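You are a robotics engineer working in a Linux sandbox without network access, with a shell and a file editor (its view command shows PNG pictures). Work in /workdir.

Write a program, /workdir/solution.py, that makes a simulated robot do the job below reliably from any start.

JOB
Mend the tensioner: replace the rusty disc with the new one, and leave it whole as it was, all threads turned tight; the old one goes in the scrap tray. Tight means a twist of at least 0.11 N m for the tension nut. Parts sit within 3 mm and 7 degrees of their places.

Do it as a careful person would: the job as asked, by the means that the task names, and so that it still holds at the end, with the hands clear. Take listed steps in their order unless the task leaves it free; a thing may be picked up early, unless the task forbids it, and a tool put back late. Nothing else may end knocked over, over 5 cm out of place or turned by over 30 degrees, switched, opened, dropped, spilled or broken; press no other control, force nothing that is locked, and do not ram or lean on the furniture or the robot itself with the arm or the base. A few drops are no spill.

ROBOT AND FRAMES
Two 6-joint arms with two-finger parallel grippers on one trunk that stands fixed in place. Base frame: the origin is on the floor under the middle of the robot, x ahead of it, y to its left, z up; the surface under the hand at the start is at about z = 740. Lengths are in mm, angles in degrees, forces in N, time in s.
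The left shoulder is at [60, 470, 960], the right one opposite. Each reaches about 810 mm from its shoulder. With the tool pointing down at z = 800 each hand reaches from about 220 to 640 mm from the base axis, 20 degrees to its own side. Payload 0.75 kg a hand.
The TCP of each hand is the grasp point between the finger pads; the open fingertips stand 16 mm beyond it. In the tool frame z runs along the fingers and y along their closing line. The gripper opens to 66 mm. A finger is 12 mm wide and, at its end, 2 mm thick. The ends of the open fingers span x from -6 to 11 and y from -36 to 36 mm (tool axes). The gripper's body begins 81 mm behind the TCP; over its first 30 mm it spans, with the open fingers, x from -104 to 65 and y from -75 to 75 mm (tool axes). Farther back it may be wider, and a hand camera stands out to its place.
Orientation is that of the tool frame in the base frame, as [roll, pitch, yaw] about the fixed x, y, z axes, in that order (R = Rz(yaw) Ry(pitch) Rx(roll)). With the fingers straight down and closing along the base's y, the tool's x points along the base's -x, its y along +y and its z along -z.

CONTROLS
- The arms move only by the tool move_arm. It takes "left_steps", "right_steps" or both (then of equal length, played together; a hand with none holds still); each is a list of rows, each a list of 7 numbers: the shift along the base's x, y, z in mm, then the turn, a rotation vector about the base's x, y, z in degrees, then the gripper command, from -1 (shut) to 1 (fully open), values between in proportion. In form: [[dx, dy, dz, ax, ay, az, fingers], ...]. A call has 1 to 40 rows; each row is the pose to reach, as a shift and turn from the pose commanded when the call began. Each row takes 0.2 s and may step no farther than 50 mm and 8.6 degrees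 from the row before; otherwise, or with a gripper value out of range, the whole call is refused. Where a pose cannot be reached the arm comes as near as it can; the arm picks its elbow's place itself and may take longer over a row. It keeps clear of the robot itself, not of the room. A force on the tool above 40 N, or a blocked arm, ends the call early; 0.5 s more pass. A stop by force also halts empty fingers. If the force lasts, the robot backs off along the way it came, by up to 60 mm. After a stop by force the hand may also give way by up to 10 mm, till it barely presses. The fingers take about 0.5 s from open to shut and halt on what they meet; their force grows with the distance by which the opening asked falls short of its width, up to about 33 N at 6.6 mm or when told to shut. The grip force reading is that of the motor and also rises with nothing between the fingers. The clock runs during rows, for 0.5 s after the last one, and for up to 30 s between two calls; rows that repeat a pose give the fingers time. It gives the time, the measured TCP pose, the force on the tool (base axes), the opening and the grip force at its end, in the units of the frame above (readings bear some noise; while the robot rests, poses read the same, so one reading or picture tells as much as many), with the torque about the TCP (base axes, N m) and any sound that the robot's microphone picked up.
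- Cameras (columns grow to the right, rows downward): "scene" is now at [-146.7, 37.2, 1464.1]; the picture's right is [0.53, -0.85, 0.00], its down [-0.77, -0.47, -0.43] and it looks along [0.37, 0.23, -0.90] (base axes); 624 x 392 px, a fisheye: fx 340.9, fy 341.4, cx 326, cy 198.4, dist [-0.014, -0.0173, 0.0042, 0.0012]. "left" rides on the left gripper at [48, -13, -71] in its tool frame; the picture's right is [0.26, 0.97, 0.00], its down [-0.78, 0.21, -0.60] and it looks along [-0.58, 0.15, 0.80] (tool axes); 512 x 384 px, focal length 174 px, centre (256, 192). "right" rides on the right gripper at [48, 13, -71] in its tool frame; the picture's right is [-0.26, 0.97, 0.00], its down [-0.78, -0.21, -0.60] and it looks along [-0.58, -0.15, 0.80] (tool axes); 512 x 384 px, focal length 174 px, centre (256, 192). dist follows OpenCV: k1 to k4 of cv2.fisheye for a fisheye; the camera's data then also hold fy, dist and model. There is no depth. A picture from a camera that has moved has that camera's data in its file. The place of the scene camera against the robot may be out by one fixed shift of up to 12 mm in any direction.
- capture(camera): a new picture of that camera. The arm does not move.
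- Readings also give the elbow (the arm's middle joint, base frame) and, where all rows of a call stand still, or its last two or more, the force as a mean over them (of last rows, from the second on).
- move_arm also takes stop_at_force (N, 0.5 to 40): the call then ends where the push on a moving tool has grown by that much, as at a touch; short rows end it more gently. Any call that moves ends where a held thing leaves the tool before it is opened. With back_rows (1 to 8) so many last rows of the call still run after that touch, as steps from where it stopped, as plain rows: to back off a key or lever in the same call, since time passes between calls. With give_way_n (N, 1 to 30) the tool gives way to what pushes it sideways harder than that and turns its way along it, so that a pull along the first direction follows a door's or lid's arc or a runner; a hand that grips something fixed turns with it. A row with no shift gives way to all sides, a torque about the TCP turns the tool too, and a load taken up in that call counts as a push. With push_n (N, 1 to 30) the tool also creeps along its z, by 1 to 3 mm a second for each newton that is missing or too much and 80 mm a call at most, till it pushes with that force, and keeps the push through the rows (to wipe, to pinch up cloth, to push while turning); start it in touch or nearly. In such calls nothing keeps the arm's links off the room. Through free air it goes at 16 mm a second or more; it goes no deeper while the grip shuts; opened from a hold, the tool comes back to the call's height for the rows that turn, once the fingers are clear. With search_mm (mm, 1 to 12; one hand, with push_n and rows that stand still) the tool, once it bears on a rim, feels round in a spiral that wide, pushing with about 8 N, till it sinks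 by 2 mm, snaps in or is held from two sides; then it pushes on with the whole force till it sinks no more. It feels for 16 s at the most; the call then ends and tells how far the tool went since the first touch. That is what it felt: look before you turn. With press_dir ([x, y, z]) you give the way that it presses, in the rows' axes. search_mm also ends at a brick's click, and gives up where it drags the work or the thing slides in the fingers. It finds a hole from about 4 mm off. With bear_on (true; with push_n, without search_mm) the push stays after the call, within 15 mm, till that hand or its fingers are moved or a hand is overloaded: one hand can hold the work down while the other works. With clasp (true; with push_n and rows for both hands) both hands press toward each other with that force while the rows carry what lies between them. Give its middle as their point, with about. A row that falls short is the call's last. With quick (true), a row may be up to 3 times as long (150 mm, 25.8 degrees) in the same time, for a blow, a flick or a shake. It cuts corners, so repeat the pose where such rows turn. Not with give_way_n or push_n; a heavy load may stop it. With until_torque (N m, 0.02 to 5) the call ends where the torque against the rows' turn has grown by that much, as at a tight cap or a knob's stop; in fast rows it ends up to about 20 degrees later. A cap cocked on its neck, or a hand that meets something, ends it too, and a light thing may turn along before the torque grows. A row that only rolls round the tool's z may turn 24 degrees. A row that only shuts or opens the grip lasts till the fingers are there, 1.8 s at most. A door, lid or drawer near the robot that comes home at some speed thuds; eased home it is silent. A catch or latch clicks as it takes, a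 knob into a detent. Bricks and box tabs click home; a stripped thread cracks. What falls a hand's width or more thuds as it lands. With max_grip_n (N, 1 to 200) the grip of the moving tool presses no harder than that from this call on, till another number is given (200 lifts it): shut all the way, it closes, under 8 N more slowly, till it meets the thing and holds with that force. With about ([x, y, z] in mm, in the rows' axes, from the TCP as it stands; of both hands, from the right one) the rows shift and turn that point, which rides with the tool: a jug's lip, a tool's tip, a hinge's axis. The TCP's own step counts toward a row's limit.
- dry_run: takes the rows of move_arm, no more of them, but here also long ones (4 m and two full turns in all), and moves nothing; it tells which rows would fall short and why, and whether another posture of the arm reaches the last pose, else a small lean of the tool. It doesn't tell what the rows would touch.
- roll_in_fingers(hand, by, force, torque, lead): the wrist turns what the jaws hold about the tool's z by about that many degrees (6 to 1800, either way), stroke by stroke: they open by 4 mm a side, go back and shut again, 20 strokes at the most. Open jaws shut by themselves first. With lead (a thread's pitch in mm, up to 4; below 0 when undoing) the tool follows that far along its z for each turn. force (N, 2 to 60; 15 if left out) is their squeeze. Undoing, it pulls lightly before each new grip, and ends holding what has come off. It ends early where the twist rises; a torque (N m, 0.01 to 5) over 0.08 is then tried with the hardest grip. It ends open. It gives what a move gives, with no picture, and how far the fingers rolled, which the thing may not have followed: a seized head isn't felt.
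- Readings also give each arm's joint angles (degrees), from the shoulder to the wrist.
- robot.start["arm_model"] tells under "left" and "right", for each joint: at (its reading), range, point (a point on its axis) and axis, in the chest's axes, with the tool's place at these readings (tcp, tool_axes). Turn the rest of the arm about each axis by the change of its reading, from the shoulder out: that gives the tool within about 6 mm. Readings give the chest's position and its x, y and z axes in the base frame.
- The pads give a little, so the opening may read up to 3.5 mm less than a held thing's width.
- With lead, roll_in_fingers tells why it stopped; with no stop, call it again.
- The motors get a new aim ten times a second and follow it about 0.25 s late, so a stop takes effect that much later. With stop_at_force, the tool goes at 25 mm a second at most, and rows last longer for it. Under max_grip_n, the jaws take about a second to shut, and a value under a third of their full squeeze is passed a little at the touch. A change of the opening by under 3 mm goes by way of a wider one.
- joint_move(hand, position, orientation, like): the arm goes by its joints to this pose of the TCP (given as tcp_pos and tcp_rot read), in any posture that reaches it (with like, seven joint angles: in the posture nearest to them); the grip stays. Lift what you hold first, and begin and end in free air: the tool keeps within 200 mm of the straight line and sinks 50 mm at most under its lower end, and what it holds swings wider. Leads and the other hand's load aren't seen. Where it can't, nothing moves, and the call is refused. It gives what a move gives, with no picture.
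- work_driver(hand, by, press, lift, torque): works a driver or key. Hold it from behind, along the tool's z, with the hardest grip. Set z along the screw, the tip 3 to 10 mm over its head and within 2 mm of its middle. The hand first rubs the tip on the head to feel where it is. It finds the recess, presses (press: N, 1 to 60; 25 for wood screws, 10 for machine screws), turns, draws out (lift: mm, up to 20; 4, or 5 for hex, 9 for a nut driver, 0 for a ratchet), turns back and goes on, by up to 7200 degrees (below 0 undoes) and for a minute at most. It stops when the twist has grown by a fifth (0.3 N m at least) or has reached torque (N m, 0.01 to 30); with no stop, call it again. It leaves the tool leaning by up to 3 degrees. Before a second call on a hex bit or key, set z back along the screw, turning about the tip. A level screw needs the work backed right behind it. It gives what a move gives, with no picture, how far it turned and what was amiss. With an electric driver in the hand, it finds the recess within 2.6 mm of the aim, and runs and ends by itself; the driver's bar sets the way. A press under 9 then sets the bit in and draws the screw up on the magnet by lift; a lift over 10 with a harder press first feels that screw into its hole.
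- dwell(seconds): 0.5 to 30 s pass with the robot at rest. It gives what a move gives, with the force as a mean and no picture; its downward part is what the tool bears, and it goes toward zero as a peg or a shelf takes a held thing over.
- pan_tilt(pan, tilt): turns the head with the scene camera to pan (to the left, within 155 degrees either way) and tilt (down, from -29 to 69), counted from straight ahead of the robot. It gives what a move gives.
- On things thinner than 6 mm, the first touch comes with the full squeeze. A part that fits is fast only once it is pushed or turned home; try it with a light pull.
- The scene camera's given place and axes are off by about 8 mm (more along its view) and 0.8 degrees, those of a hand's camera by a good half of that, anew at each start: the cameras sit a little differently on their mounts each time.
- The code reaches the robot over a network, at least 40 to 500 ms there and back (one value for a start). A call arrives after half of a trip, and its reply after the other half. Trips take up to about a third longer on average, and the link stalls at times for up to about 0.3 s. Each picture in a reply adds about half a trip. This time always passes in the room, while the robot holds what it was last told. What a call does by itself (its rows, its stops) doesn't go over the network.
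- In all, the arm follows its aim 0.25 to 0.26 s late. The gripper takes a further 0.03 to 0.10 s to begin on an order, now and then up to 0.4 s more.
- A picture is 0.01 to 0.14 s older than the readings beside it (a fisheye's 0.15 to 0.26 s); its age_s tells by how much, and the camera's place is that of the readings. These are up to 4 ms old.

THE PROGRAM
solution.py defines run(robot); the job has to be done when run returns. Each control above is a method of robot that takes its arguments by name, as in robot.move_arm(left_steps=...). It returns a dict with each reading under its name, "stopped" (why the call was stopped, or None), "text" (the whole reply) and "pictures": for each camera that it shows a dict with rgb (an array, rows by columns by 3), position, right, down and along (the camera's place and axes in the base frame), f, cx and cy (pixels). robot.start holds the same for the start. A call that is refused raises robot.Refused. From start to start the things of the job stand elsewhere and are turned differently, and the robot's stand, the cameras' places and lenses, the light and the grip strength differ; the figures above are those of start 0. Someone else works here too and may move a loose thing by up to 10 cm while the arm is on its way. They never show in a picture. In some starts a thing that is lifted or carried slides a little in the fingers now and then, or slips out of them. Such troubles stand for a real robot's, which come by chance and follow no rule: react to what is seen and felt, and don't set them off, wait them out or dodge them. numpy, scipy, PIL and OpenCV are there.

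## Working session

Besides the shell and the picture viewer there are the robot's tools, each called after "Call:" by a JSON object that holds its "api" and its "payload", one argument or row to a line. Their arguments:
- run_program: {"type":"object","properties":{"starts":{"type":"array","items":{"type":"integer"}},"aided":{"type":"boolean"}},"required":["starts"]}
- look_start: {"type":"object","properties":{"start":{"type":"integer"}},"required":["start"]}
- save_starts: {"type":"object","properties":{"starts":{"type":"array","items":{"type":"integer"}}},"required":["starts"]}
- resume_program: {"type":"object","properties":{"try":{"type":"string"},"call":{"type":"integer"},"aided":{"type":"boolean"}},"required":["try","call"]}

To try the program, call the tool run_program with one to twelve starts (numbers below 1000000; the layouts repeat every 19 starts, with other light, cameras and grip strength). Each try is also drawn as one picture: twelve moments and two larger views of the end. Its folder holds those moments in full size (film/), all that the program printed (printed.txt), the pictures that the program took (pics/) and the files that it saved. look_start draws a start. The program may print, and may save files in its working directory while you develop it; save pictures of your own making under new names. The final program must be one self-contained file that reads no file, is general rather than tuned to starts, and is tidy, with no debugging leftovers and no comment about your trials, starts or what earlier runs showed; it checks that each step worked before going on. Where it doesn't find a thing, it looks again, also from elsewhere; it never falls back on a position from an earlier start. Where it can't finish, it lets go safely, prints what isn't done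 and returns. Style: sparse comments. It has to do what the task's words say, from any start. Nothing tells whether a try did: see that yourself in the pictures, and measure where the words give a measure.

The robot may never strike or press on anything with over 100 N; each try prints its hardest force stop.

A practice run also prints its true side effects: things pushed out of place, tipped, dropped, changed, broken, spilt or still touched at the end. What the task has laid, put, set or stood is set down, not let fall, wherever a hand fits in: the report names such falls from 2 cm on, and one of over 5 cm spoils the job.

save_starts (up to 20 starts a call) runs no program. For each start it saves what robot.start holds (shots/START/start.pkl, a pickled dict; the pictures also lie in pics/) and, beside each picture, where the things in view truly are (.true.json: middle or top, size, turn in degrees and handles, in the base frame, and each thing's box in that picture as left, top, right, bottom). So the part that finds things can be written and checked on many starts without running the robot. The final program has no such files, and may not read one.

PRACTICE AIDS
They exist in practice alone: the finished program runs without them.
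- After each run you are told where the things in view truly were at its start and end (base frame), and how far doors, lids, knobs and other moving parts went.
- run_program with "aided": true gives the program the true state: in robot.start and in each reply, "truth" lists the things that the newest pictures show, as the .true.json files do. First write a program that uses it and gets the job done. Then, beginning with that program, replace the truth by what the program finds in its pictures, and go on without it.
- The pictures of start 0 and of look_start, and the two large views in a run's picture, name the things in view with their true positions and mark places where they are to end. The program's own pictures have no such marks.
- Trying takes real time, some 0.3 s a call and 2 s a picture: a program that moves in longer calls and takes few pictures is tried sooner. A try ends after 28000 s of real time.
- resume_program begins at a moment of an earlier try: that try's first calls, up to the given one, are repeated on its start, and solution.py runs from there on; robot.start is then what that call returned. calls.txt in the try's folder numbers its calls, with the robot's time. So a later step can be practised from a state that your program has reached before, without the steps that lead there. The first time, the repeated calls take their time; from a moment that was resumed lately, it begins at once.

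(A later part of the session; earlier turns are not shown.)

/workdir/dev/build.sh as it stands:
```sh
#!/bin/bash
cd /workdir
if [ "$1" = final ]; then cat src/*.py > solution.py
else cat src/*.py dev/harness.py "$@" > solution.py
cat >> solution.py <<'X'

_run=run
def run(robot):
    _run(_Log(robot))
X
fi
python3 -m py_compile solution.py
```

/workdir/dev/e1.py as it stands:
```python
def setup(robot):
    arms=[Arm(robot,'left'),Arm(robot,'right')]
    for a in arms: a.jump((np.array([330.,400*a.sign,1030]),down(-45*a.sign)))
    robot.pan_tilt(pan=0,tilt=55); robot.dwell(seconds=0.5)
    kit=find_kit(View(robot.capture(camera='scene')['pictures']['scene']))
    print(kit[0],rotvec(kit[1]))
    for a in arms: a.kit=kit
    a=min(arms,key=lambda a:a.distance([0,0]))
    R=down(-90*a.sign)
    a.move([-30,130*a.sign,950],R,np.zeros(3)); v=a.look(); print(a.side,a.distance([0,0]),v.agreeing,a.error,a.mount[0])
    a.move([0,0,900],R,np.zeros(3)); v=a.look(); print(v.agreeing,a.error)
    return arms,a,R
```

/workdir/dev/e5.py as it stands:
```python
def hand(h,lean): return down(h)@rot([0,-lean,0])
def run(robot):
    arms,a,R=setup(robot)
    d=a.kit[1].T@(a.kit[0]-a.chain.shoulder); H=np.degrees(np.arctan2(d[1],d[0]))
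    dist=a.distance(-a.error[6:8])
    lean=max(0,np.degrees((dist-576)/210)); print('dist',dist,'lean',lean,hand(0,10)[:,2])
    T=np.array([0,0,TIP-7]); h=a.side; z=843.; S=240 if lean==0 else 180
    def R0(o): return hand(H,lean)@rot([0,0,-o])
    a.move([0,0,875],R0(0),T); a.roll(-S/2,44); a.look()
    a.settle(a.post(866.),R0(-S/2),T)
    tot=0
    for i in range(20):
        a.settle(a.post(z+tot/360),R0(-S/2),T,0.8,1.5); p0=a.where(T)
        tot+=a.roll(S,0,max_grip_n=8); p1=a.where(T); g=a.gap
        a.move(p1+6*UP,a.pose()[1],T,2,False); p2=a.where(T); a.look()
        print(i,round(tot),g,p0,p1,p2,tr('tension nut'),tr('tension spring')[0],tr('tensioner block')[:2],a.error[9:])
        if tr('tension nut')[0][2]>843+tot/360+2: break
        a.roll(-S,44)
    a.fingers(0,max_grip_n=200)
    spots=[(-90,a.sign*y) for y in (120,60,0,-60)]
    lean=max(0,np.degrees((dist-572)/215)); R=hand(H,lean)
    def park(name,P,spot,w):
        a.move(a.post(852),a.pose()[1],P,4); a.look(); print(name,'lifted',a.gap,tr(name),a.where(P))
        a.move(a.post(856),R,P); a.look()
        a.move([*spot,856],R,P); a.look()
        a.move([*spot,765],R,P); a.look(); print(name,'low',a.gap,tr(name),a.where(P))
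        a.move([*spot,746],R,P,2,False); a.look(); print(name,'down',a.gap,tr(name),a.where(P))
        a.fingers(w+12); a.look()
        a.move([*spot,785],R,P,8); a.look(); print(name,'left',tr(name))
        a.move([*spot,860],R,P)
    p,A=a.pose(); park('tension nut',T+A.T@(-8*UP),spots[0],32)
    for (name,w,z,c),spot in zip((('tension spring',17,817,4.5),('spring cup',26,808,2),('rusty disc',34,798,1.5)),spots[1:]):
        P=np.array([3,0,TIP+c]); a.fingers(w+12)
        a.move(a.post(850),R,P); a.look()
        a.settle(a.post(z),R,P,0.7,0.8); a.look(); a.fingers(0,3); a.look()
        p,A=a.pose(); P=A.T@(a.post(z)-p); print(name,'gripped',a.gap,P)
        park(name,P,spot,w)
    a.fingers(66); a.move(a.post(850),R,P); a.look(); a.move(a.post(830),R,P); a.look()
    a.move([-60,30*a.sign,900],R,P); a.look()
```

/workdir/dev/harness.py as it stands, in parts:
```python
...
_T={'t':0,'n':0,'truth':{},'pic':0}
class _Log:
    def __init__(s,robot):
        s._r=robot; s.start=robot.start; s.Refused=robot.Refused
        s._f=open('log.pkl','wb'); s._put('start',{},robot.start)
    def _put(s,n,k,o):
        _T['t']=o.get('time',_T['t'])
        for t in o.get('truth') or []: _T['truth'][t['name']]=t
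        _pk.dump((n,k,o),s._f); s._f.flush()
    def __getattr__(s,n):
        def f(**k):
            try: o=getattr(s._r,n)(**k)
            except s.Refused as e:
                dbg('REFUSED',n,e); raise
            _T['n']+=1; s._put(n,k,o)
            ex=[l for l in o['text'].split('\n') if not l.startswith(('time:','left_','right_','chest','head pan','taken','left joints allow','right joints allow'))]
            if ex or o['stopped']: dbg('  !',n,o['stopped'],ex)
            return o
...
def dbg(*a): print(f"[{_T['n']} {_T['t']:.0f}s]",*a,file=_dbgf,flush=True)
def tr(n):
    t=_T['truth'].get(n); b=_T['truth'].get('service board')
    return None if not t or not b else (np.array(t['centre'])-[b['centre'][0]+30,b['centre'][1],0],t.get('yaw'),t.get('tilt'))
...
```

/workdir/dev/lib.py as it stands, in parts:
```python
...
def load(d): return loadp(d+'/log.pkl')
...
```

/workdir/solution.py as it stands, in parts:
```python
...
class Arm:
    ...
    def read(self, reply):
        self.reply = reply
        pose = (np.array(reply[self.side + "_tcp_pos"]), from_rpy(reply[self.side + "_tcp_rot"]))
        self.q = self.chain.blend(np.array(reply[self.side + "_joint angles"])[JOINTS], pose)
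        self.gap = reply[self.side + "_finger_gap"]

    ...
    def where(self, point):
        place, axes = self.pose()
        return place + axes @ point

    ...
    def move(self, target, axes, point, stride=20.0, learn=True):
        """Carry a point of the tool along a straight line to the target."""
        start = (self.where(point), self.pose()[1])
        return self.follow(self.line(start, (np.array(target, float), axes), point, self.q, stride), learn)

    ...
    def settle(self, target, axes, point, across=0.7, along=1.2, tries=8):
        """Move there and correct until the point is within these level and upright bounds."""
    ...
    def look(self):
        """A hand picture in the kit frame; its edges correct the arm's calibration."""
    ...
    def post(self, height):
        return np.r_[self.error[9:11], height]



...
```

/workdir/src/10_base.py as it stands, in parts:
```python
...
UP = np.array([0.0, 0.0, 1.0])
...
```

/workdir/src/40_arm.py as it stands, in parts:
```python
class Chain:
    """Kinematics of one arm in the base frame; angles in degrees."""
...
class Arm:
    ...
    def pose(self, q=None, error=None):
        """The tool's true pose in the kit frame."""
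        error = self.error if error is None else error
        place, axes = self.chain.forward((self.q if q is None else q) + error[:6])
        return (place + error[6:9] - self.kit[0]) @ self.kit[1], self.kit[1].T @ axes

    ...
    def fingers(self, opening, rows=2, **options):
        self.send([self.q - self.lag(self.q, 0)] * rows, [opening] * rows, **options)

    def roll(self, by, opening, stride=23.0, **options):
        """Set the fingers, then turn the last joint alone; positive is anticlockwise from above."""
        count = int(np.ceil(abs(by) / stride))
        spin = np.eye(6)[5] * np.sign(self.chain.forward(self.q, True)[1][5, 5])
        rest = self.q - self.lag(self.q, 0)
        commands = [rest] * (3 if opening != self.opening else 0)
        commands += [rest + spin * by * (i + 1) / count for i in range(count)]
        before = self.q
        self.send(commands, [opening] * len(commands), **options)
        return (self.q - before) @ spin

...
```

View /workdir/pics/a.png

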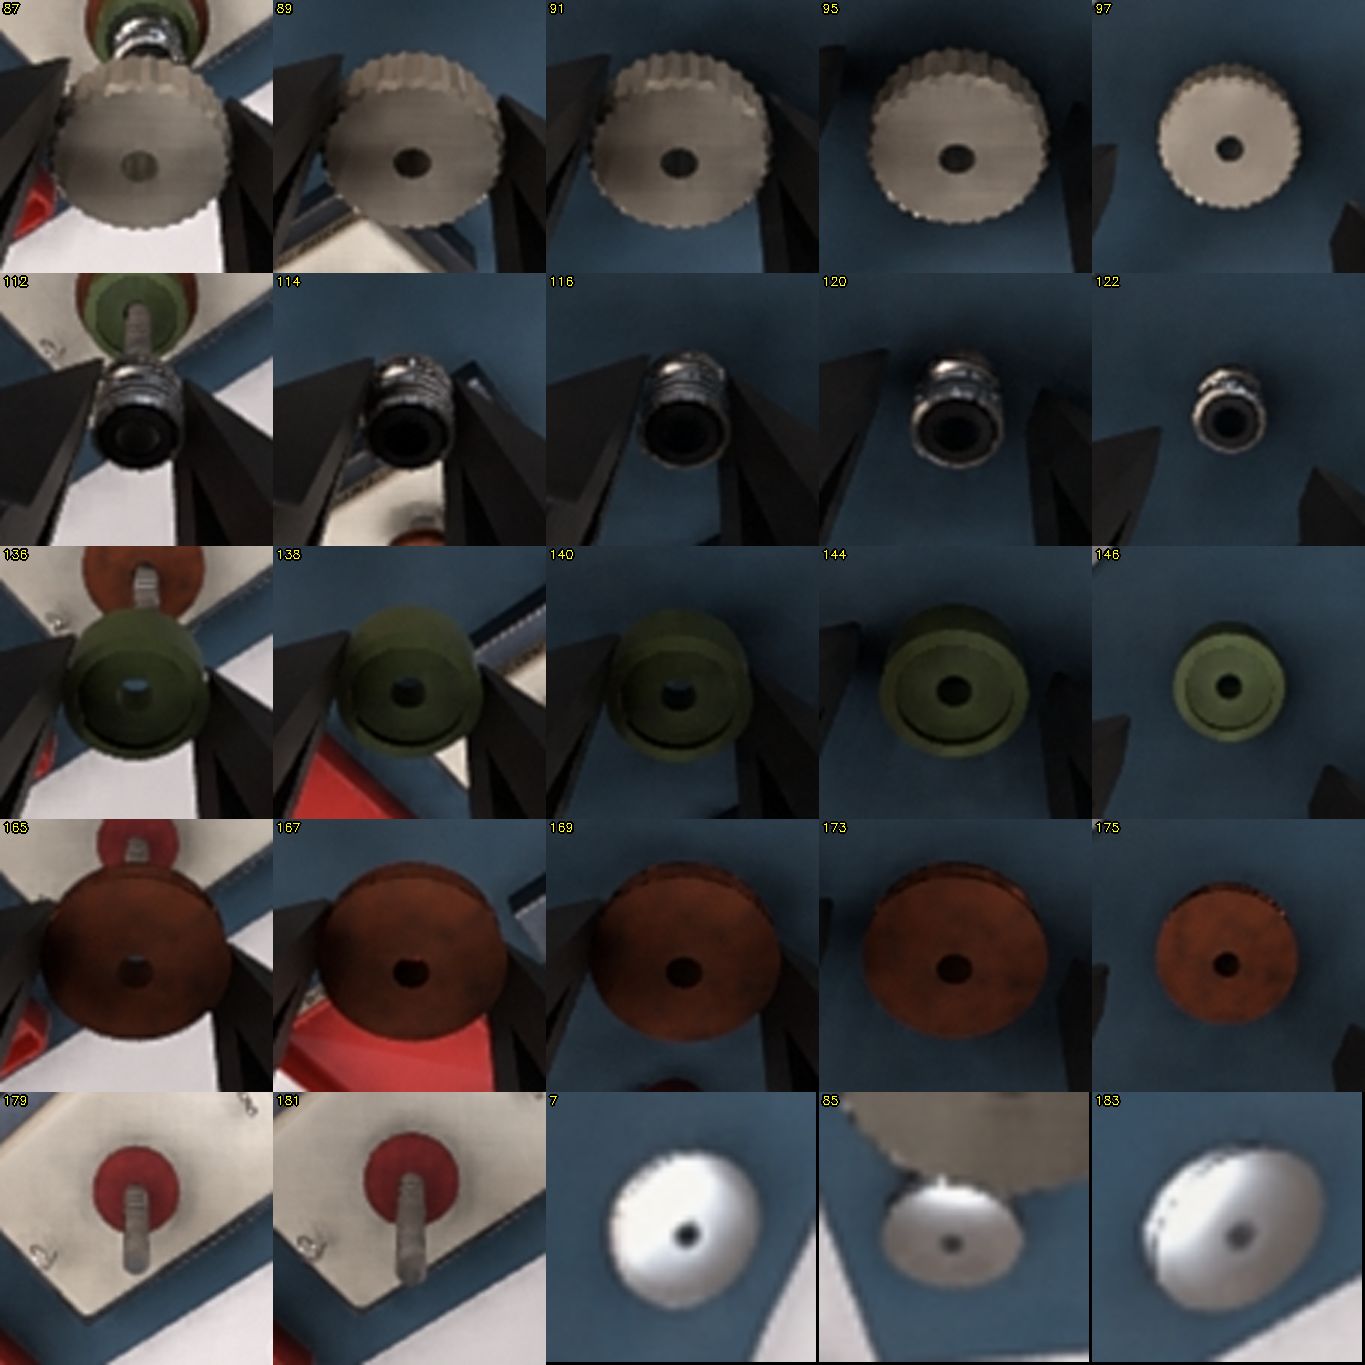

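```bash
cd /workdir
python3 - <<'E'
p='/workdir/dev/harness.py'; s=open(p).read()
s=s.replace("""        s._r=robot; s.start=robot.start; s.Refused=robot.Refused
        s._f=open('log.pkl','wb'); s._put('start',{},robot.start)""","""        s._r=robot; s.start=robot.start; s.Refused=robot.Refused; s._old=[]
        if _RESUME:
            with open('/workdir/'+_RESUME[0]+'/log.pkl','rb') as f: s._old=[_pk.load(f) for _ in range(int(_RESUME[1])+1)]
            s.start=s._old.pop(0)[2]
        s._f=open('log.pkl','wb'); s._put('start',{},s.start)""")
s=s.replace("""            try: o=getattr(s._r,n)(**k)
""","""            try:
                if s._old:
                    n0,k0,o=s._old.pop(0); assert n0==n,('replay diverged',_T['n']+1,n0,n)
                else: o=getattr(s._r,n)(**k)
""")
open(p,'w').write(s)
p='/workdir/dev/build.sh'; s=open(p).read()
s=s.replace("fi\n","echo \"_RESUME='$RESUME'.split()\" >> solution.py\nfi\n")
open(p,'w').write(s)
s=open('/workdir/dev/e5.py').read()
s=s.replace("        a.move([*spot,856],R,P); a.look()\n","        if 'nut' not in name: probe(a,name,R,P)\n        a.move([*spot,856],R,P); a.look()\n")
s=s.replace("P=A.T@(a.post(z)-p); print","P=A.T@(a.post(tr(name)[0][2]-_T['truth'][name]['size'][2]/2)-p); print")
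s='''def probe(a,name,R,P):
    for ax in (0,1):
        for o in (0,1,-1,2,-2,3,-3):
            d=R[:,ax]*o*[1,1,0]
            a.settle(a.post(845)+d,R,P,0.35,1.5); p0=(a.where(P)-a.post(0))@R*[1,1,-1]
            a.move(a.post(835)+d,R,P,1.5,False); p1=(a.where(P)-a.post(0))@R*[1,1,-1]
            print('PROBE',name,ax,o,p0,p1,tr(name),tr('tensioner block')[0])
            a.move(a.post(846)+d,R,P,3,False)
        a.look()
'''+s
open('/workdir/dev/e6.py','w').write(s)
E
RESUME="runs/014_start16 99" dev/build.sh dev/e1.py dev/e6.py; sed -n '98,101p' runs/014_start16/calls.txt
```

```text
98 168.5 s move_arm
99 169.5 s move_arm
100 172.3 s move_arm
101 172.3 s capture
```

Call:
{"api": "resume_program", "payload": {
  "try": "014_start16",
  "call": 99,
  "aided": true
}}

```text
start 16: the program ran to its end; ended at 783 s after 400 calls; force stops 0; side effects: none; picture: runs/015_start16/film.png
truly, at the start (base frame, mm): disc middle [426.0, 169.0, 753.0], turned -64.0 degrees; spring cup middle [390.0, 40.0, 814.0], turned -90.0 degrees; tension spring middle [390.0, 40.0, 826.0], turned -90.0 degrees; tension nut middle [390.0, 40.0, 843.0], turned -90.0 degrees; rusty disc middle [390.0, 40.0, 803.0], turned -90.0 degrees; scrap top [390.0, -95.0, 752.0], turned -90.0 degrees; scrap tray middle [390.0, -95.0, 759.0], turned -90.0 degrees; tensioner block middle [390.0, 40.0, 795.0], turned -90.0 degrees; service board middle [360.0, 40.0, 744.0], turned -90.0 degrees; tensioner leaflet middle [680.0, -35.0, 873.0], turned -90.0 degrees
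truly, at the end (base frame, mm): disc middle [426.0, 168.0, 753.0], turned -64.0 degrees; spring cup middle [300.0, 40.0, 754.0], turned -91.0 degrees; tension spring middle [298.0, 101.0, 757.0], turned -85.0 degrees; tension nut middle [300.0, 160.0, 756.0], turned 102.0 degrees; rusty disc middle [300.0, -20.0, 753.0], turned -87.0 degrees; scrap top [390.0, -96.0, 752.0], turned -90.0 degrees; tensioner block middle [391.0, 39.0, 795.0], turned -90.0 degrees; service board middle [360.0, 39.0, 744.0], turned -90.0 degrees; scrap tray middle [390.0, -96.0, 759.0], turned -90.0 degrees; embroidery hoop middle [554.0, 239.0, 744.0], turned -20.0 degrees; tensioner leaflet middle [680.0, -35.0, 873.0], turned -90.0 degrees; linen square middle [643.0, -473.0, 753.0], its own corners [[509.0, -340.0, 753.0], [517.0, -597.0, 759.0], [760.0, -598.0, 753.0], [754.0, -342.0, 759.0]], 100% lying open; wool pressing mat middle [640.0, -470.0, 746.0], turned -90.0 degrees; lint roller middle [510.0, 460.0, 766.0], turned -85.0 degrees
[ -0.14   2.83 846.14] [ -0.46   1.96 840.33] (array([  3.,   0., 847.]), -92.0, 2) [  1.  -1. 795.]
PROBE spring cup 1 -3 [ -0.18  -3.08 845.52] [ -1.35  -4.   840.64] (array([ -1.,  -5., 847.]), -91.0, 2) [  1.  -1. 795.]
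spring cup low 24.6 (array([-89.,   1., 773.]), -91.0, 1) [-89.96   0.2  766.56]
spring cup down 24.6 (array([-90.,   1., 755.]), -91.0, 1) [-90.66   0.23 748.21]
spring cup left (array([-90.,   0., 754.]), -91.0, 0)
rusty disc gripped 32.5 [ 3.51  0.37 18.25]
rusty disc lifted 32.5 (array([  1.,  -2., 859.]), -90.0, 0) [  0.98  -1.26 853.74]
PROBE rusty disc 0 0 [  0.45   0.04 843.06] [ -0.6   -0.11 839.82] (array([  1.,  -2., 845.]), -90.0, 0) [  1.  -1. 795.]
PROBE rusty disc 0 1 [  0.99  -0.12 844.9 ] [  0.2   -0.03 834.96] (array([  1.,  -1., 840.]), -90.0, 0) [  1.  -1. 795.]
PROBE rusty disc 0 -1 [ -1.02  -0.22 845.32] [ -0.83  -0.11 839.88] (array([  1.,  -2., 845.]), -90.0, 0) [  1.  -1. 795.]
PROBE rusty disc 0 2 [  1.02   0.08 846.  ] [  1.07   0.09 832.44] (array([  0.,  -1., 838.]), -90.0, 0) [  1.  -1. 795.]
PROBE rusty disc 0 -2 [ -2.13  -0.49 842.04] [ -4.22  -0.87 841.7 ] (array([  2.,  -6., 847.]), -90.0, 0) [  1.  -1. 795.]
PROBE rusty disc 0 3 [  2.97  -0.27 843.69] [  2.39  -0.66 840.19] (array([ -1.,   0., 846.]), -89.0, 3) [  1.  -1. 795.]
PROBE rusty disc 0 -3 [ -3.18   0.26 845.19] [ -3.26  -0.39 840.78] (array([  2.,  -4., 847.]), -88.0, 2) [  1.  -1. 795.]
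PROBE rusty disc 1 0 [ -0.12  -0.16 844.08] [  0.94  -0.11 833.67] (array([  0.,  -1., 839.]), -88.0, 2) [  1.  -1. 795.]
PROBE rusty disc 1 1 [ -1.11   1.57 846.43] [ -0.82   0.1  835.51] (array([  1.,  -1., 842.]), -87.0, 5) [  1.   0. 795.]
PROBE rusty disc 1 -1 [  0.07  -1.15 844.52] [  0.08  -0.33 833.5 ] (array([  0.,   0., 840.]), -87.0, 5) [  1.   0. 795.]
PROBE rusty disc 1 2 [ -0.04   1.77 845.64] [ -0.47   0.53 833.2 ] (array([  2.,   0., 840.]), -87.0, 5) [  1.   0. 795.]
PROBE rusty disc 1 -2 [ -0.27  -1.99 844.12] [ -0.89  -0.46 837.78] (array([  1.,  -1., 844.]), -87.0, 5) [  1.   0. 795.]
PROBE rusty disc 1 3 [ -0.44   3.16 845.53] [ -0.72   3.3  839.87] (array([  4.,   1., 846.]), -87.0, 5) [  1.   0. 795.]
PROBE rusty disc 1 -3 [  0.09  -2.86 845.57] [ -0.42  -2.96 840.06] (array([ -1.,  -3., 847.]), -87.0, 4) [  1.   0. 795.]
rusty disc low 32.3 (array([-89., -59., 770.]), -87.0, 5) [-88.88 -59.99 763.48]
rusty disc down 32.3 (array([-90., -59., 754.]), -87.0, 5) [-89.89 -59.72 747.38]
rusty disc left (array([-90., -59., 753.]), -87.0, 0)
```

```bash
cd /workdir && grep -E "PROBE (tension|spring)|gripped" runs/015_start16/printed.txt | sed 's/(array(//g; s/  */ /g; s/PROBE //; s/\[ 1\. -1\. 795\.\]//' | cut -c1-120
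```

```text
tension spring gripped 15.4 [ 3.06 0.42 20.69]
tension spring 0 0 [ -0.17 0.17 845.08] [ -0.48 0.25 834.16] [ 1., -1., 844.]), -89.0, 1) [ 0. -1. 795.]
tension spring 0 1 [ 1.12 0.15 844.72] [ 0.92 -0.1 837.06] [ 0., 0., 846.]), -89.0, 1) [ 0. -1. 795.]
tension spring 0 -1 [ -1. 0.41 846.09] [ -0.75 0.01 835.87] [ 1., -1., 845.]), -88.0, 3) [ 0. -1. 795.]
tension spring 0 2 [ 1.91 -0.21 845.13] [ 0.94 -0.22 836.85] [ 0., 0., 846.]), -88.0, 2) [ 0. -1. 795.]
tension spring 0 -2 [ -1.7 0.02 844.31] [ -0.25 0.13 834.81] [ 1., -1., 844.]), -88.0, 3) [ 0. -1. 795.]
tension spring 0 3 [ 3.25 -0.16 844.41] [ 1.01 0.02 833.67] [ 0., 0., 843.]), -88.0, 2) [ 0. -1. 795.]
tension spring 0 -3 [ -3.28 -0.13 844.45] [ -5.23 0.06 838.72] [ 4., -5., 849.]), -86.0, 13) [ 0. -1. 795.]
tension spring 1 0 [ -0.03 0.23 845.06] [ -0.25 0.04 832.84] [ 1., -2., 843.]), -86.0, 13) [ 0. -1. 795.]
tension spring 1 1 [ 0.15 1. 844.21] [ -0.41 0.53 833.24] [ 1., -1., 844.]), -86.0, 13) [ 0. -1. 795.]
tension spring 1 -1 [ -0.37 -1.1 845.55] [ -0.72 -0.41 832.91] [ 1., -2., 843.]), -86.0, 13) [ 0. -1. 795.]
tension spring 1 2 [ 0.2 2.15 844.44] [ -0.52 0.19 833.16] [ 1., -1., 843.]), -86.0, 13) [ 0. -1. 795.]
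tension spring 1 -2 [ 1.31 -1.84 841.32] [ -0.47 -0.32 832.78] [ 1., -2., 843.]), -86.0, 13) [ 0. -1. 795.]
tension spring 1 3 [ 0.13 3.11 843.88] [ -1.66 2.11 839.09] [ 3., -1., 850.]), -86.0, 13) [ 0. -1. 795.]
tension spring 1 -3 [ -0.94 -3.24 845.83] [ -2.08 -3.54 840.08] [ -1., -5., 850.]), -86.0, 13) [ 0. -1. 795.]
spring cup gripped 24.9 [ 3.91 -0.26 18.01]
spring cup 0 0 [ -0.35 -0.02 845.98] [ -0.22 -0.57 835.77] [ 1., -1., 842.]), -92.0, 1) [ 0. -1. 795.]
spring cup 0 1 [ 1.09 0.19 844.94] [ -0.05 0.01 838.19] [ 1., -1., 844.]), -92.0, 2) [ 0. -1. 795.]
spring cup 0 -1 [ -1.12 -0.13 846.44] [ -2.57 -0.21 842.55] [ 2., -3., 849.]), -92.0, 2) [ 0. -1. 795.]
spring cup 0 2 [ 1.16 0.04 846.72] [ 0.85 -0.67 835.19] [ 0., 0., 842.]), -92.0, 2) [ 0. -1. 795.]
spring cup 0 -2 [ -3.3 0.13 846.36] [ -3.67 -0.25 841.05] [ 3., -4., 847.]), -92.0, 2) [ 0. -1. 795.]
spring cup 0 3 [ 3.17 -0.18 845.11] [ 1. -0.64 841.16] [ 0., 0., 848.]), -92.0, 2) [ 0. -1. 795.]
spring cup 0 -3 [ -3.28 0.6 845.12] [ -4.14 0.55 840.91] [ 4., -4., 847.]), -92.0, 1) 
spring cup 1 0 [ -0.28 0.21 843.79] [ 0.04 -0.57 833.69] [ 1., -1., 840.]), -92.0, 1) 
spring cup 1 1 [ 0.14 0.82 845.52] [ -0.62 1.72 840.59] [ 3., 0., 847.]), -92.0, 1) 
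spring cup 1 -1 [ -0.15 -0.86 845.7 ] [ -0.52 -0.53 839.31] [ 1., -2., 846.]), -92.0, 1) 
spring cup 1 2 [ 0.27 2.12 845.93] [ -2.24 2.5 840.55] [ 5., -1., 847.]), -91.0, 2) 
spring cup 1 -2 [ -0.59 -1.86 844.77] [ -1.93 -1.78 840.62] [ 1., -4., 847.]), -92.0, 1) 
spring cup 1 3 [ -0.14 2.83 846.14] [ -0.46 1.96 840.33] [ 3., 0., 847.]), -92.0, 2) 
spring cup 1 -3 [ -0.18 -3.08 845.52] [ -1.35 -4. 840.64] [ -1., -5., 847.]), -91.0, 2) 
rusty disc gripped 32.5 [ 3.51 0.37 18.25]
```

```bash
cd /workdir
python3 - <<'E'
s=open('/workdir/dev/e5.py').read()
s=s.replace("        a.move([*spot,856],R,P); a.look()\n","        thread(a,R0,P,T); raise SystemExit\n")
s=s.replace("def run(robot):","def run(robot):\n    try: run2(robot)\n    except SystemExit: pass\ndef run2(robot):")
s='''def thread(a,R0,P,T):
    h=a.side
    def rep(tag): print('TH',tag,a.where(P)-a.post(0),'q6 %.1f'%a.q[5],a.gap,a.reply[h+'_moment'][2],tr('tension nut'),tr('tensioner block')[:2],(a.reply['stopped'] or '')[:90])
    R=R0(120); a.roll(120,0); a.settle(a.post(846),R,P,0.5,1.5); a.look(); a.settle(a.post(843),R,P,0.4,1); rep('hover')
    a.move(a.post(836),R,P,1.5,False); rep('down')
    for k in range(4):
        a.roll(-60,0,8); rep('roll')
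    a.move(a.where(P)+4*UP,a.pose()[1],P,2,False); rep('pull')
    for i in range(12):
        z=tr('tension nut')[0][2]
        a.roll(120-a.q[5]+6,44); a.settle(a.post(z),R,T,0.8,1.5)
        a.roll(-222,0,6,max_grip_n=10,until_torque=0.06); rep('stroke')
        if a.reply['stopped']: break
    for k in range(3):
        a.read(a.robot.dwell(seconds=0.5)); rep('dwell')
    a.fingers(0,3,max_grip_n=200); rep('grip')
    for k in range(3):
        a.roll(-30,0,1,until_torque=0.16); rep('tight'); print(a.reply['text'][-400:] if k==0 else '')
    a.fingers(44); a.look(); rep('open')
'''+s
open('/workdir/dev/e7.py','w').write(s)
E
RESUME="runs/014_start16 87" dev/build.sh dev/e1.py dev/e7.py
```

```text
(no output)
```

Call:
{"api": "resume_program", "payload": {
  "try": "014_start16",
  "call": 87,
  "aided": true
}}

```text
start 16: the program crashed; ended at 156 s after 1 calls; force stops 0; side effects: tn nut is still touched; picture: runs/016_start16/film.png
truly, at the start (base frame, mm): disc middle [426.0, 169.0, 753.0], turned -64.0 degrees; spring cup middle [390.0, 40.0, 814.0], turned -90.0 degrees; tension spring middle [390.0, 40.0, 826.0], turned -90.0 degrees; tension nut middle [390.0, 40.0, 843.0], turned -90.0 degrees; rusty disc middle [390.0, 40.0, 803.0], turned -90.0 degrees; scrap top [390.0, -95.0, 752.0], turned -90.0 degrees; scrap tray middle [390.0, -95.0, 759.0], turned -90.0 degrees; tensioner block middle [390.0, 40.0, 795.0], turned -90.0 degrees; service board middle [360.0, 40.0, 744.0], turned -90.0 degrees; tensioner leaflet middle [680.0, -35.0, 873.0], turned -90.0 degrees
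truly, at the end (base frame, mm): disc middle [426.0, 169.0, 753.0], turned -64.0 degrees; spring cup middle [391.0, 39.0, 814.0], turned -90.0 degrees; tension spring middle [391.0, 39.0, 826.0], turned -90.0 degrees; tension nut middle [390.0, 38.0, 863.0], turned 102.0 degrees; rusty disc middle [391.0, 39.0, 803.0], turned -90.0 degrees; scrap top [390.0, -95.0, 752.0], turned -90.0 degrees; tensioner block middle [390.0, 39.0, 795.0], turned -90.0 degrees; service board middle [360.0, 40.0, 744.0], turned -90.0 degrees; scrap tray middle [390.0, -95.0, 759.0], turned -90.0 degrees; embroidery hoop middle [554.0, 239.0, 744.0], turned -20.0 degrees; tensioner leaflet middle [680.0, -35.0, 873.0], turned -90.0 degrees; embroidery hoop middle [723.0, 253.0, 744.0], turned 40.0 degrees; lint roller middle [510.0, 460.0, 766.0], turned -85.0 degrees; linen square middle [643.0, -473.0, 753.0], its own corners [[509.0, -340.0, 753.0], [517.0, -597.0, 759.0], [760.0, -598.0, 753.0], [754.0, -342.0, 759.0]], 100% lying open; wool pressing mat middle [640.0, -470.0, 746.0], turned -90.0 degrees; sponge middle [600.0, 410.0, 756.0]
.] (array([  0.,   0., 795.]), -90.0) [-0.26 -1.02  0.12]
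5 1436 31.2 [ -0.07  -1.67 847.17] [ -0.85  -2.01 847.73] [ -0.64  -2.48 854.04] (array([  0.,  -1., 847.]), -125.0, 0) [  0.  -1. 826.] (array([  0.,  -1., 795.]), -90.0) [-0.12 -1.01  0.23]
6 1675 31.6 [  0.1   -0.69 848.  ] [ -0.39  -1.6  848.64] [ -0.4   -1.34 850.41] (array([  0.,  -1., 847.]), 111.0, 0) [  0.   0. 826.] (array([  0.,  -1., 795.]), -90.0) [-0.14 -1.    0.22]
7 1914 30.9 [  0.33  -1.07 848.34] [ -0.4   -2.25 848.96] [ -0.35  -2.44 852.56] (array([  0.,  -1., 848.]), -12.0, 0) [  1.  -1. 826.] (array([  0.,  -1., 795.]), -90.0) [ 0.06 -0.98  0.09]
8 2154 31.1 [  0.11  -1.15 848.36] [  0.05  -1.8  850.16] [ -0.13  -2.45 856.82] (array([  1.,  -1., 856.]), -139.0, 1) [  1.  -1. 826.] (array([  0.,  -1., 795.]), -90.0) [ 0.04 -0.97  0.17]
tension nut lifted 30.1 (array([ -1.,   0., 858.]), -139.0, 1) [ -1.17  -0.56 850.77]
Traceback (most recent call last):
  File "solution.py", line 620, in run
    _run(_Log(robot))
    ~~~~^^^^^^^^^^^^^
  File "solution.py", line 577, in run
    try: run2(robot)
         ~~~~^^^^^^^
  File "solution.py", line 608, in run2
    p,A=a.pose(); park('tension nut',T+A.T@(-8*UP),spots[0],32)
                  ~~~~^^^^^^^^^^^^^^^^^^^^^^^^^^^^^^^^^^^^^^^^^
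  File "solution.py", line 602, in park
    thread(a,R0,P,T); raise SystemExit
    ~~~~~~^^^^^^^^^^
  File "solution.py", line 559, in thread
    R=R0(120); a.roll(120,0); a.settle(a.post(846),R,P,0.5,1.5); a.look(); a.settle(a.post(843),R,P,0.4,1); rep('hover')
               ~~~~~~^^^^^^^
  File "solution.py", line 449, in roll
    self.send(commands, [opening] * len(commands), **options)
    ~~~~~~~~~^^^^^^^^^^^^^^^^^^^^^^^^^^^^^^^^^^^^^^^^^^^^^^^^
  File "solution.py", line 370, in send
    self.read(self.robot.move_arm(**{self.side + "_steps": rows}, **options))
              ~~~~~~~~~~~~~~~~~~~^^^^^^^^^^^^^^^^^^^^^^^^^^^^^^^^^^^^^^^^^^^
  File "solution.py", line 516, in f
    else: o=getattr(s._r,n)(**k)
            ~~~~~~~~~~~~~~~^^^^^
Refused: row 1 steps farther than a row can; nothing moved
```

```bash
cd /workdir && sed -i 's/(3 if opening != self.opening else 0)/(3 if opening != self.opening else 1)/' src/40_arm.py && sed -i 's/a.roll(-222,0,6/a.roll(-220,0,6/' dev/e7.py && RESUME="runs/014_start16 87" dev/build.sh dev/e1.py dev/e7.py
```

```text
(no output)
```

Call:
{"api": "resume_program", "payload": {
  "try": "014_start16",
  "call": 87,
  "aided": true
}}

```text
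start 16: the program ran to its end; ended at 228 s after 34 calls; force stops 0; side effects: none; picture: runs/017_start16/film.png
truly, at the start (base frame, mm): disc middle [426.0, 169.0, 753.0], turned -64.0 degrees; spring cup middle [390.0, 40.0, 814.0], turned -90.0 degrees; tension spring middle [390.0, 40.0, 826.0], turned -90.0 degrees; tension nut middle [390.0, 40.0, 843.0], turned -90.0 degrees; rusty disc middle [390.0, 40.0, 803.0], turned -90.0 degrees; scrap top [390.0, -95.0, 752.0], turned -90.0 degrees; scrap tray middle [390.0, -95.0, 759.0], turned -90.0 degrees; tensioner block middle [390.0, 40.0, 795.0], turned -90.0 degrees; service board middle [360.0, 40.0, 744.0], turned -90.0 degrees; tensioner leaflet middle [680.0, -35.0, 873.0], turned -90.0 degrees
truly, at the end (base frame, mm): disc middle [426.0, 169.0, 753.0], turned -64.0 degrees; spring cup middle [389.0, 41.0, 814.0], turned -90.0 degrees; tension spring middle [389.0, 41.0, 826.0], turned -90.0 degrees; tension nut middle [389.0, 41.0, 848.0], turned -125.0 degrees; rusty disc middle [389.0, 41.0, 803.0], turned -90.0 degrees; scrap top [390.0, -95.0, 752.0], turned -90.0 degrees; tensioner block middle [389.0, 41.0, 795.0], turned -90.0 degrees; service board middle [360.0, 40.0, 744.0], turned -90.0 degrees; scrap tray middle [390.0, -95.0, 759.0], turned -90.0 degrees; embroidery hoop middle [554.0, 239.0, 744.0], turned -20.0 degrees; tensioner leaflet middle [680.0, -35.0, 873.0], turned -90.0 degrees; embroidery hoop middle [723.0, 253.0, 744.0], turned 40.0 degrees; lint roller middle [510.0, 460.0, 766.0], turned -85.0 degrees; linen square middle [643.0, -473.0, 753.0], its own corners [[509.0, -340.0, 753.0], [517.0, -597.0, 759.0], [760.0, -598.0, 753.0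], [754.0, -342.0, 759.0]], 100% lying open; wool pressing mat middle [640.0, -470.0, 746.0], turned -90.0 degrees
17  -0.56 850.77]
TH hover [ -0.09  -0.93 842.87] q6 121.0 30.1 -0.02 (array([  0.,   0., 851.]), -139.0, 1) (array([  0.,   0., 795.]), -90.0) 
TH down [ -0.17  -1.15 840.55] q6 121.1 30.1 -0.01 (array([  0.,  -1., 849.]), -139.0, 0) (array([  0.,   0., 795.]), -90.0) 
TH roll [  0.01  -1.08 840.28] q6 61.3 30.1 0.08 (array([  0.,  -1., 848.]), 161.0, 0) (array([  0.,  -1., 795.]), -90.0) 
TH roll [  0.12  -1.33 840.14] q6 1.7 30.1 0.03 (array([  0.,  -1., 848.]), 102.0, 0) (array([  0.,  -1., 795.]), -90.0) 
TH roll [ -0.15  -1.61 840.06] q6 -57.9 30.1 0.07 (array([  0.,  -1., 848.]), 42.0, 0) (array([  0.,  -1., 795.]), -90.0) 
TH roll [ -0.18  -1.43 839.77] q6 -117.4 30.1 0.06 (array([  0.,  -1., 848.]), -18.0, 0) (array([  0.,  -1., 795.]), -90.0) 
TH pull [ -1.77   0.21 840.36] q6 -117.6 30.1 0.01 (array([ -1.,   1., 848.]), -18.0, 0) (array([ -1.,   1., 795.]), -90.0) 
TH stroke [ -3.28  -0.84 839.81] q6 93.8 30.9 -0.03 (array([ -1.,   1., 848.]), -36.0, 0) (array([ -1.,   1., 795.]), -90.0) stopped in row 9 (left hand): the torque grew by the amount asked; the commanded pose is n
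TH dwell [ -3.29  -0.84 839.81] q6 94.0 30.9 -0.04 (array([ -1.,   1., 848.]), -36.0, 0) (array([ -1.,   1., 795.]), -90.0) 
TH dwell [ -3.31  -0.86 839.8 ] q6 94.0 30.9 0.01 (array([ -1.,   1., 848.]), -36.0, 0) (array([ -1.,   1., 795.]), -90.0) 
TH dwell [ -3.31  -0.86 839.8 ] q6 94.0 30.9 -0.02 (array([ -1.,   1., 848.]), -36.0, 0) (array([ -1.,   1., 795.]), -90.0) 
TH grip [ -3.38  -0.9  839.8 ] q6 94.0 30.5 -0.02 (array([ -1.,   1., 848.]), -36.0, 0) (array([ -1.,   1., 795.]), -90.0) 
TH tight [ -3.88   0.15 839.69] q6 64.4 30.5 0.06 (array([ -1.,   1., 848.]), -66.0, 0) (array([ -1.,   1., 795.]), -90.0) 
ht_force: [-0.4, 0.2, 0.1]
right_moment: [-0.03, 0.0, 0.01]
right_finger_gap: 65.9
right_gripper_force: 0.0
right_joint angles: [14.5, -14.2, 0.0, 111.9, 0.0, 83.2, -30.4]
right_elbow: [43.9, -474.7, 1267.4]
left joints allow a turn about the tool's z of: [240.0, -110.0]
chest position: [-0.0, -0.1, 960.1]
chest axes: [[1.0, 0.0, 0.0], [0.0, 1.0, 0.0], [0.0, 0.0, 1.0]]
head pan, tilt: [-0.1, 55.0]
TH tight [ -3.57   1.39 839.63] q6 34.9 30.5 0.07 (array([ -1.,   1., 848.]), -96.0, 0) (array([ -1.,   1., 795.]), -90.0) 

TH tight [ -2.93   2.23 839.2 ] q6 5.3 30.5 0.04 (array([ -1.,   1., 848.]), -125.0, 0) (array([ -1.,   1., 795.]), -90.0) 

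TH open [ -1.77   2.01 839.27] q6 5.1 44.3 0.0 (array([ -1.,   1., 848.]), -125.0, 0) (array([ -1.,   1., 795.]), -90.0)
```

```bash
cd /workdir && python3 - <<'E'
s=open('/workdir/dev/e7.py').read()
a=s.index("    for k in range(4):\n        a.roll(-60"); b=s.index("    a.fingers(44); a.look(); rep('open')")
s=s[:a]+'''    a.roll(-240,0,12); rep('roll')
    for i in range(11):
        z=tr('tension nut')[0][2]
        a.roll(120-a.q[5]+6,44); a.settle(a.post(z),R,T,0.8,1.5)
        a.roll(-240,0,max_grip_n=8); rep('stroke')
    for F in (12,200):
        a.fingers(44); a.fingers(0,3,max_grip_n=F); rep('grip')
        for k in range(2):
            a.roll(-30,0,1,until_torque=0.16); rep('tight')
'''+s[b:]
s=s.replace("print('TH',tag,","dbg('TH',tag,")
open('/workdir/dev/e7.py','w').write(s)
E
sed -i 's/        print(i,round(tot)/        dbg(i,round(tot)/' dev/e7.py; RESUME="runs/014_start16 87" dev/build.sh dev/e1.py dev/e7.py
```

```text
(no output)
```

Call:
{"api": "resume_program", "payload": {
  "try": "014_start16",
  "call": 87,
  "aided": true
}}

```text
start 16: the program crashed; ended at 306 s after 63 calls; force stops 0; side effects: none; picture: runs/018_start16/film.png
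truly, at the start (base frame, mm): disc middle [426.0, 169.0, 753.0], turned -64.0 degrees; spring cup middle [390.0, 40.0, 814.0], turned -90.0 degrees; tension spring middle [390.0, 40.0, 826.0], turned -90.0 degrees; tension nut middle [390.0, 40.0, 843.0], turned -90.0 degrees; rusty disc middle [390.0, 40.0, 803.0], turned -90.0 degrees; scrap top [390.0, -95.0, 752.0], turned -90.0 degrees; scrap tray middle [390.0, -95.0, 759.0], turned -90.0 degrees; tensioner block middle [390.0, 40.0, 795.0], turned -90.0 degrees; service board middle [360.0, 40.0, 744.0], turned -90.0 degrees; tensioner leaflet middle [680.0, -35.0, 873.0], turned -90.0 degrees
truly, at the end (base frame, mm): disc middle [426.0, 169.0, 753.0], turned -64.0 degrees; spring cup middle [405.0, -3.0, 814.0], turned -111.0 degrees; tension spring middle [405.0, -3.0, 826.0], turned -112.0 degrees; tension nut middle [404.0, -3.0, 843.0], turned -100.0 degrees; rusty disc middle [405.0, -3.0, 803.0], turned -111.0 degrees; scrap top [389.0, -112.0, 752.0], turned -98.0 degrees; tensioner block middle [404.0, -3.0, 795.0], turned -111.0 degrees; service board middle [360.0, 40.0, 744.0], turned -90.0 degrees; scrap tray middle [389.0, -112.0, 759.0], turned -98.0 degrees; embroidery hoop middle [554.0, 239.0, 744.0], turned -20.0 degrees; tensioner leaflet middle [680.0, -35.0, 873.0], turned -90.0 degrees; lint roller middle [510.0, 460.0, 766.0], turned -85.0 degrees; embroidery hoop middle [723.0, 253.0, 744.0], turned 40.0 degrees; linen square middle [643.0, -473.0, 753.0], its own corners [[509.0, -340.0, 753.0], [517.0, -597.0, 759.0], [760.0, -598.0, 753.0], [754.0, -342.0, 759.0]], 100% lying open; wool pressing mat middle [640.0, -470.0, 746.0], turned -90.0 degrees; sponge middle [600.0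, 410.0, 756.0]
[390.  43.   0.] [ 0.  0. -0.]
left 539.656372148055 186 [ 0.21 -0.31 -0.16  1.53 -2.33 -0.64 -7.36  6.71  0.3   0.13 -0.94  0.21] [ 51.71 -11.28 -73.08]
128 [-0.13 -0.28 -0.19  1.58 -2.25 -1.14 -8.09  6.32 -0.06 -0.24 -1.15  0.04]
dist 549.6086490488046 lean 0 [ 0.17  0.   -0.98]
tension nut lifted 30.1 (array([ -1.,   0., 858.]), -139.0, 1) [ -1.17  -0.56 850.77]
Traceback (most recent call last):
  File "solution.py", line 616, in run
    _run(_Log(robot))
    ~~~~^^^^^^^^^^^^^
  File "solution.py", line 573, in run
    try: run2(robot)
         ~~~~^^^^^^^
  File "solution.py", line 604, in run2
    p,A=a.pose(); park('tension nut',T+A.T@(-8*UP),spots[0],32)
                  ~~~~^^^^^^^^^^^^^^^^^^^^^^^^^^^^^^^^^^^^^^^^^
  File "solution.py", line 598, in park
    thread(a,R0,P,T); raise SystemExit
    ~~~~~~^^^^^^^^^^
  File "solution.py", line 569, in thread
    a.roll(-30,0,1,until_torque=0.16); rep('tight')
    ~~~~~~^^^^^^^^^^^^^^^^^^^^^^^^^^^
  File "solution.py", line 449, in roll
    self.send(commands, [opening] * len(commands), **options)
    ~~~~~~~~~^^^^^^^^^^^^^^^^^^^^^^^^^^^^^^^^^^^^^^^^^^^^^^^^
  File "solution.py", line 370, in send
    self.read(self.robot.move_arm(**{self.side + "_steps": rows}, **options))
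              ~~~~~~~~~~~~~~~~~~~^^^^^^^^^^^^^^^^^^^^^^^^^^^^^^^^^^^^^^^^^^^
  File "solution.py", line 516, in f
    else: o=getattr(s._r,n)(**k)
            ~~~~~~~~~~~~~~~^^^^^
Refused: row 1 steps farther than a row can; nothing moved
```

```bash
cd /workdir && grep -E "TH|sound|crack" runs/018_start16/dbg.txt | sed 's/(array(//g; s/  */ /g' | cut -c1-170
```

```text
[99 172s] TH hover [ -0.03 -1. 842.11] q6 121.0 30.2 0.01 [ 0., -1., 850.]), -135.0, 1) [ 0., 0., 795.]), -90.0) 
[100 174s] TH down [ 0.02 -0.85 841.07] q6 121.2 30.2 -0.01 [ 0., -1., 849.]), -136.0, 1) [ 0., -1., 795.]), -90.0) 
[101 179s] TH roll [ -1.37 -1.31 840.56] q6 -118.4 30.2 0.06 [ 0., 0., 848.]), -15.0, 0) [ 0., 0., 795.]), -90.0) 
[104 188s] TH stroke [ -1.13 -1.17 839.39] q6 -118.1 31.3 0.04 [ 0., 0., 847.]), 109.0, 0) [ 0., 0., 795.]), -90.0) 
[107 196s] TH stroke [ -1.2 -1.13 838.93] q6 -118.1 31.2 0.04 [ 0., 0., 847.]), -129.0, 0) [ 0., 0., 795.]), -90.0) 
[111 206s] TH stroke [ -1.23 -1.2 839.01] q6 -118.3 31.4 0.07 [ 0., 0., 846.]), 26.0, 0) [ 0., 0., 795.]), -90.0) 
[116 217s] TH stroke [ -1.68 -1.22 838.16] q6 -118.1 31.2 -0.02 [ 0., 0., 845.]), 154.0, 0) [ 0., 0., 795.]), -90.0) 
[121 228s] TH stroke [ -2.14 -1.46 836.94] q6 -118.5 31.4 0.01 [ 0., 0., 845.]), -87.0, 0) [ 0., 0., 795.]), -90.0) 
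[124 237s] TH stroke [ -1.29 -0.97 838.45] q6 -118.7 30.4 0.06 [ 0., 0., 844.]), 39.0, 0) [ 0., 0., 795.]), -90.0) 
[128 247s] TH stroke [ -1.48 -0.91 837.11] q6 -118.1 31.0 0.06 [ 0., 0., 843.]), 161.0, 0) [ 0., 0., 795.]), -90.0) 
[132 256s] TH stroke [ -1.04 -0.53 834.22] q6 -117.4 31.3 0.17 [ 0., 0., 843.]), -62.0, 0) [ 0., 0., 795.]), -90.0) 
[135 265s] TH stroke [ 0.11 0.56 833.88] q6 -117.7 31.2 0.18 [ -2., 0., 843.]), -81.0, 0) [ -2., 0., 795.]), -93.0) 
[138 273s] TH stroke [ 4.78 2.94 834.62] q6 -118.2 2.8 -0.01 [ 7., -23., 843.]), -99.0, 0) [ 7., -23., 795.]), -111.0) 
[142 283s] TH stroke [ -0.14 -0.5 834.38] q6 -118.5 0.1 -0.01 [ 14., -42., 843.]), -100.0, 0) [ 14., -42., 795.]), -111.0) 
[144 285s] TH grip [ 0.24 1.26 833.54] q6 -118.6 28.2 -0.01 [ 14., -43., 843.]), -100.0, 0) [ 14., -43., 795.]), -111.0) 
[145 293s] TH tight [ 0.29 1.11 834.86] q6 -148.4 0.0 0.05 [ 14., -43., 843.]), -100.0, 0) [ 14., -43., 795.]), -111.0) 
[146 300s] TH tight [ -1.39 0.66 833.11] q6 -175.1 0.0 0.06 [ 14., -43., 843.]), -100.0, 0) [ 14., -43., 795.]), -111.0) 
[148 302s] TH grip [ -3.52 -0.66 831.61] q6 -169.7 0.1 0.01 [ 14., -43., 843.]), -100.0, 0) [ 14., -43., 795.]), -111.0) 
[149 306s] TH tight [ -8.38 -3.03 829.84] q6 -175.1 0.1 0.01 [ 14., -43., 843.]), -100.0, 0) [ 14., -43., 795.]), -111.0) 
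```

```bash
cd /workdir
python3 - <<'E'
import json
for s in (2,15,13):
    for t in json.load(open(f'/workdir/shots/{s}/pics/000_scene.true.json'))['things']:
        if t['name']=='disc' or s==13 and t['name'] in('scrap tray','tensioner leaflet','embroidery hoop','wool pressing mat','lint roller','scrap'): print(s,t)
E
cat src/40_arm.py | grep -n "def " ; python3 -c "
exec(open('dev/lib.py').read())
import pickle
st=pickle.load(open('shots/0/start.pkl','rb'))
for s in ('left','right'):
    c=Chain(st['arm_model'][s],np.zeros(3)); print(c.tool[1].T@c.axes[5], c.tool[1].T@(c.points[5]-c.tool[0]))
"
```

```text
2 {'name': 'disc', 'centre': [419.0, 26.0, 750.0], 'size': [34.0, 34.0, 10.0], 'yaw': -169.0, 'tilt': 20, 'foot_top_z': [739.0, 761.0], 'box': [216, 352, 230, 363]}
15 {'name': 'disc', 'centre': [413.0, 147.0, 752.0], 'size': [34.0, 34.0, 10.0], 'yaw': -38.0, 'tilt': 31, 'foot_top_z': [736.0, 769.0], 'box': [171, 260, 184, 270]}
13 {'name': 'disc', 'centre': [361.0, -54.0, 753.0], 'size': [34.0, 34.0, 10.0], 'yaw': -164.0, 'tilt': 0, 'foot_top_z': [748.0, 758.0], 'box': [413, 131, 426, 144]}
13 {'name': 'scrap', 'top': [463.0, 100.0, 752.0], 'size': [84.0, 104.0], 'yaw': 127.0}
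13 {'name': 'scrap tray', 'centre': [463.0, 100.0, 759.0], 'size': [90.0, 110.0, 22.0], 'yaw': 127.0, 'tilt': 0, 'foot_top_z': [748.0, 770.0], 'box': [349, 70, 395, 110]}
13 {'name': 'embroidery hoop', 'centre': [604.0, 139.0, 744.0], 'size': [140.0, 132.0, 8.0], 'yaw': -20.0, 'tilt': 0, 'foot_top_z': [740.0, 748.0], 'box': [344, 41, 395, 74]}
13 {'name': 'lint roller', 'centre': [560.0, 360.0, 766.0], 'size': [217.0, 51.0, 51.0], 'yaw': -85.0, 'tilt': 0, 'foot_top_z': [740.0, 791.0], 'handles': [[555.0, 416.0, 766.0]], 'box': [257, 33, 332, 59]}
4:    def __init__(self, model, chest):
13:    def forward(self, q, jacobian=False):
25:    def inverse(self, pose, q):
37:    def blend(self, q, pose):
50:    def __init__(self, robot, side):
66:    def read(self, reply):
72:    def pose(self, q=None, error=None):
78:    def where(self, point):
82:    def joints_for(self, target, axes, point, near):
94:    def distance(self, spot):
98:    def lag(self, q, way):
107:    def jump(self, pose):
114:    def send(self, commands, openings=None, **options):
129:    def resume(self):
136:    def follow(self, path, learn=True):
154:    def line(self, start, goal, point, near, stride):
163:    def move(self, target, axes, point, stride=20.0, learn=True):
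168:    def nudge(self, target, point, level_only=False, gain=1.0):
180:    def settle(self, target, axes, point, across=0.7, along=1.2, tries=8):
192:    def fingers(self, opening, rows=2, **options):
195:    def roll(self, by, opening, stride=23.0, **options):
206:    def look(self):
229:    def eye(self, error):
233:    def match(self, view, error, reaches):
234:        def misfit(error):
245:    def post(self, height):
[-0.  0. -1.] [ -0.04  -0.02 -95.01]
[0. 0. 1.] [ -0.     0.05 -94.91]
```

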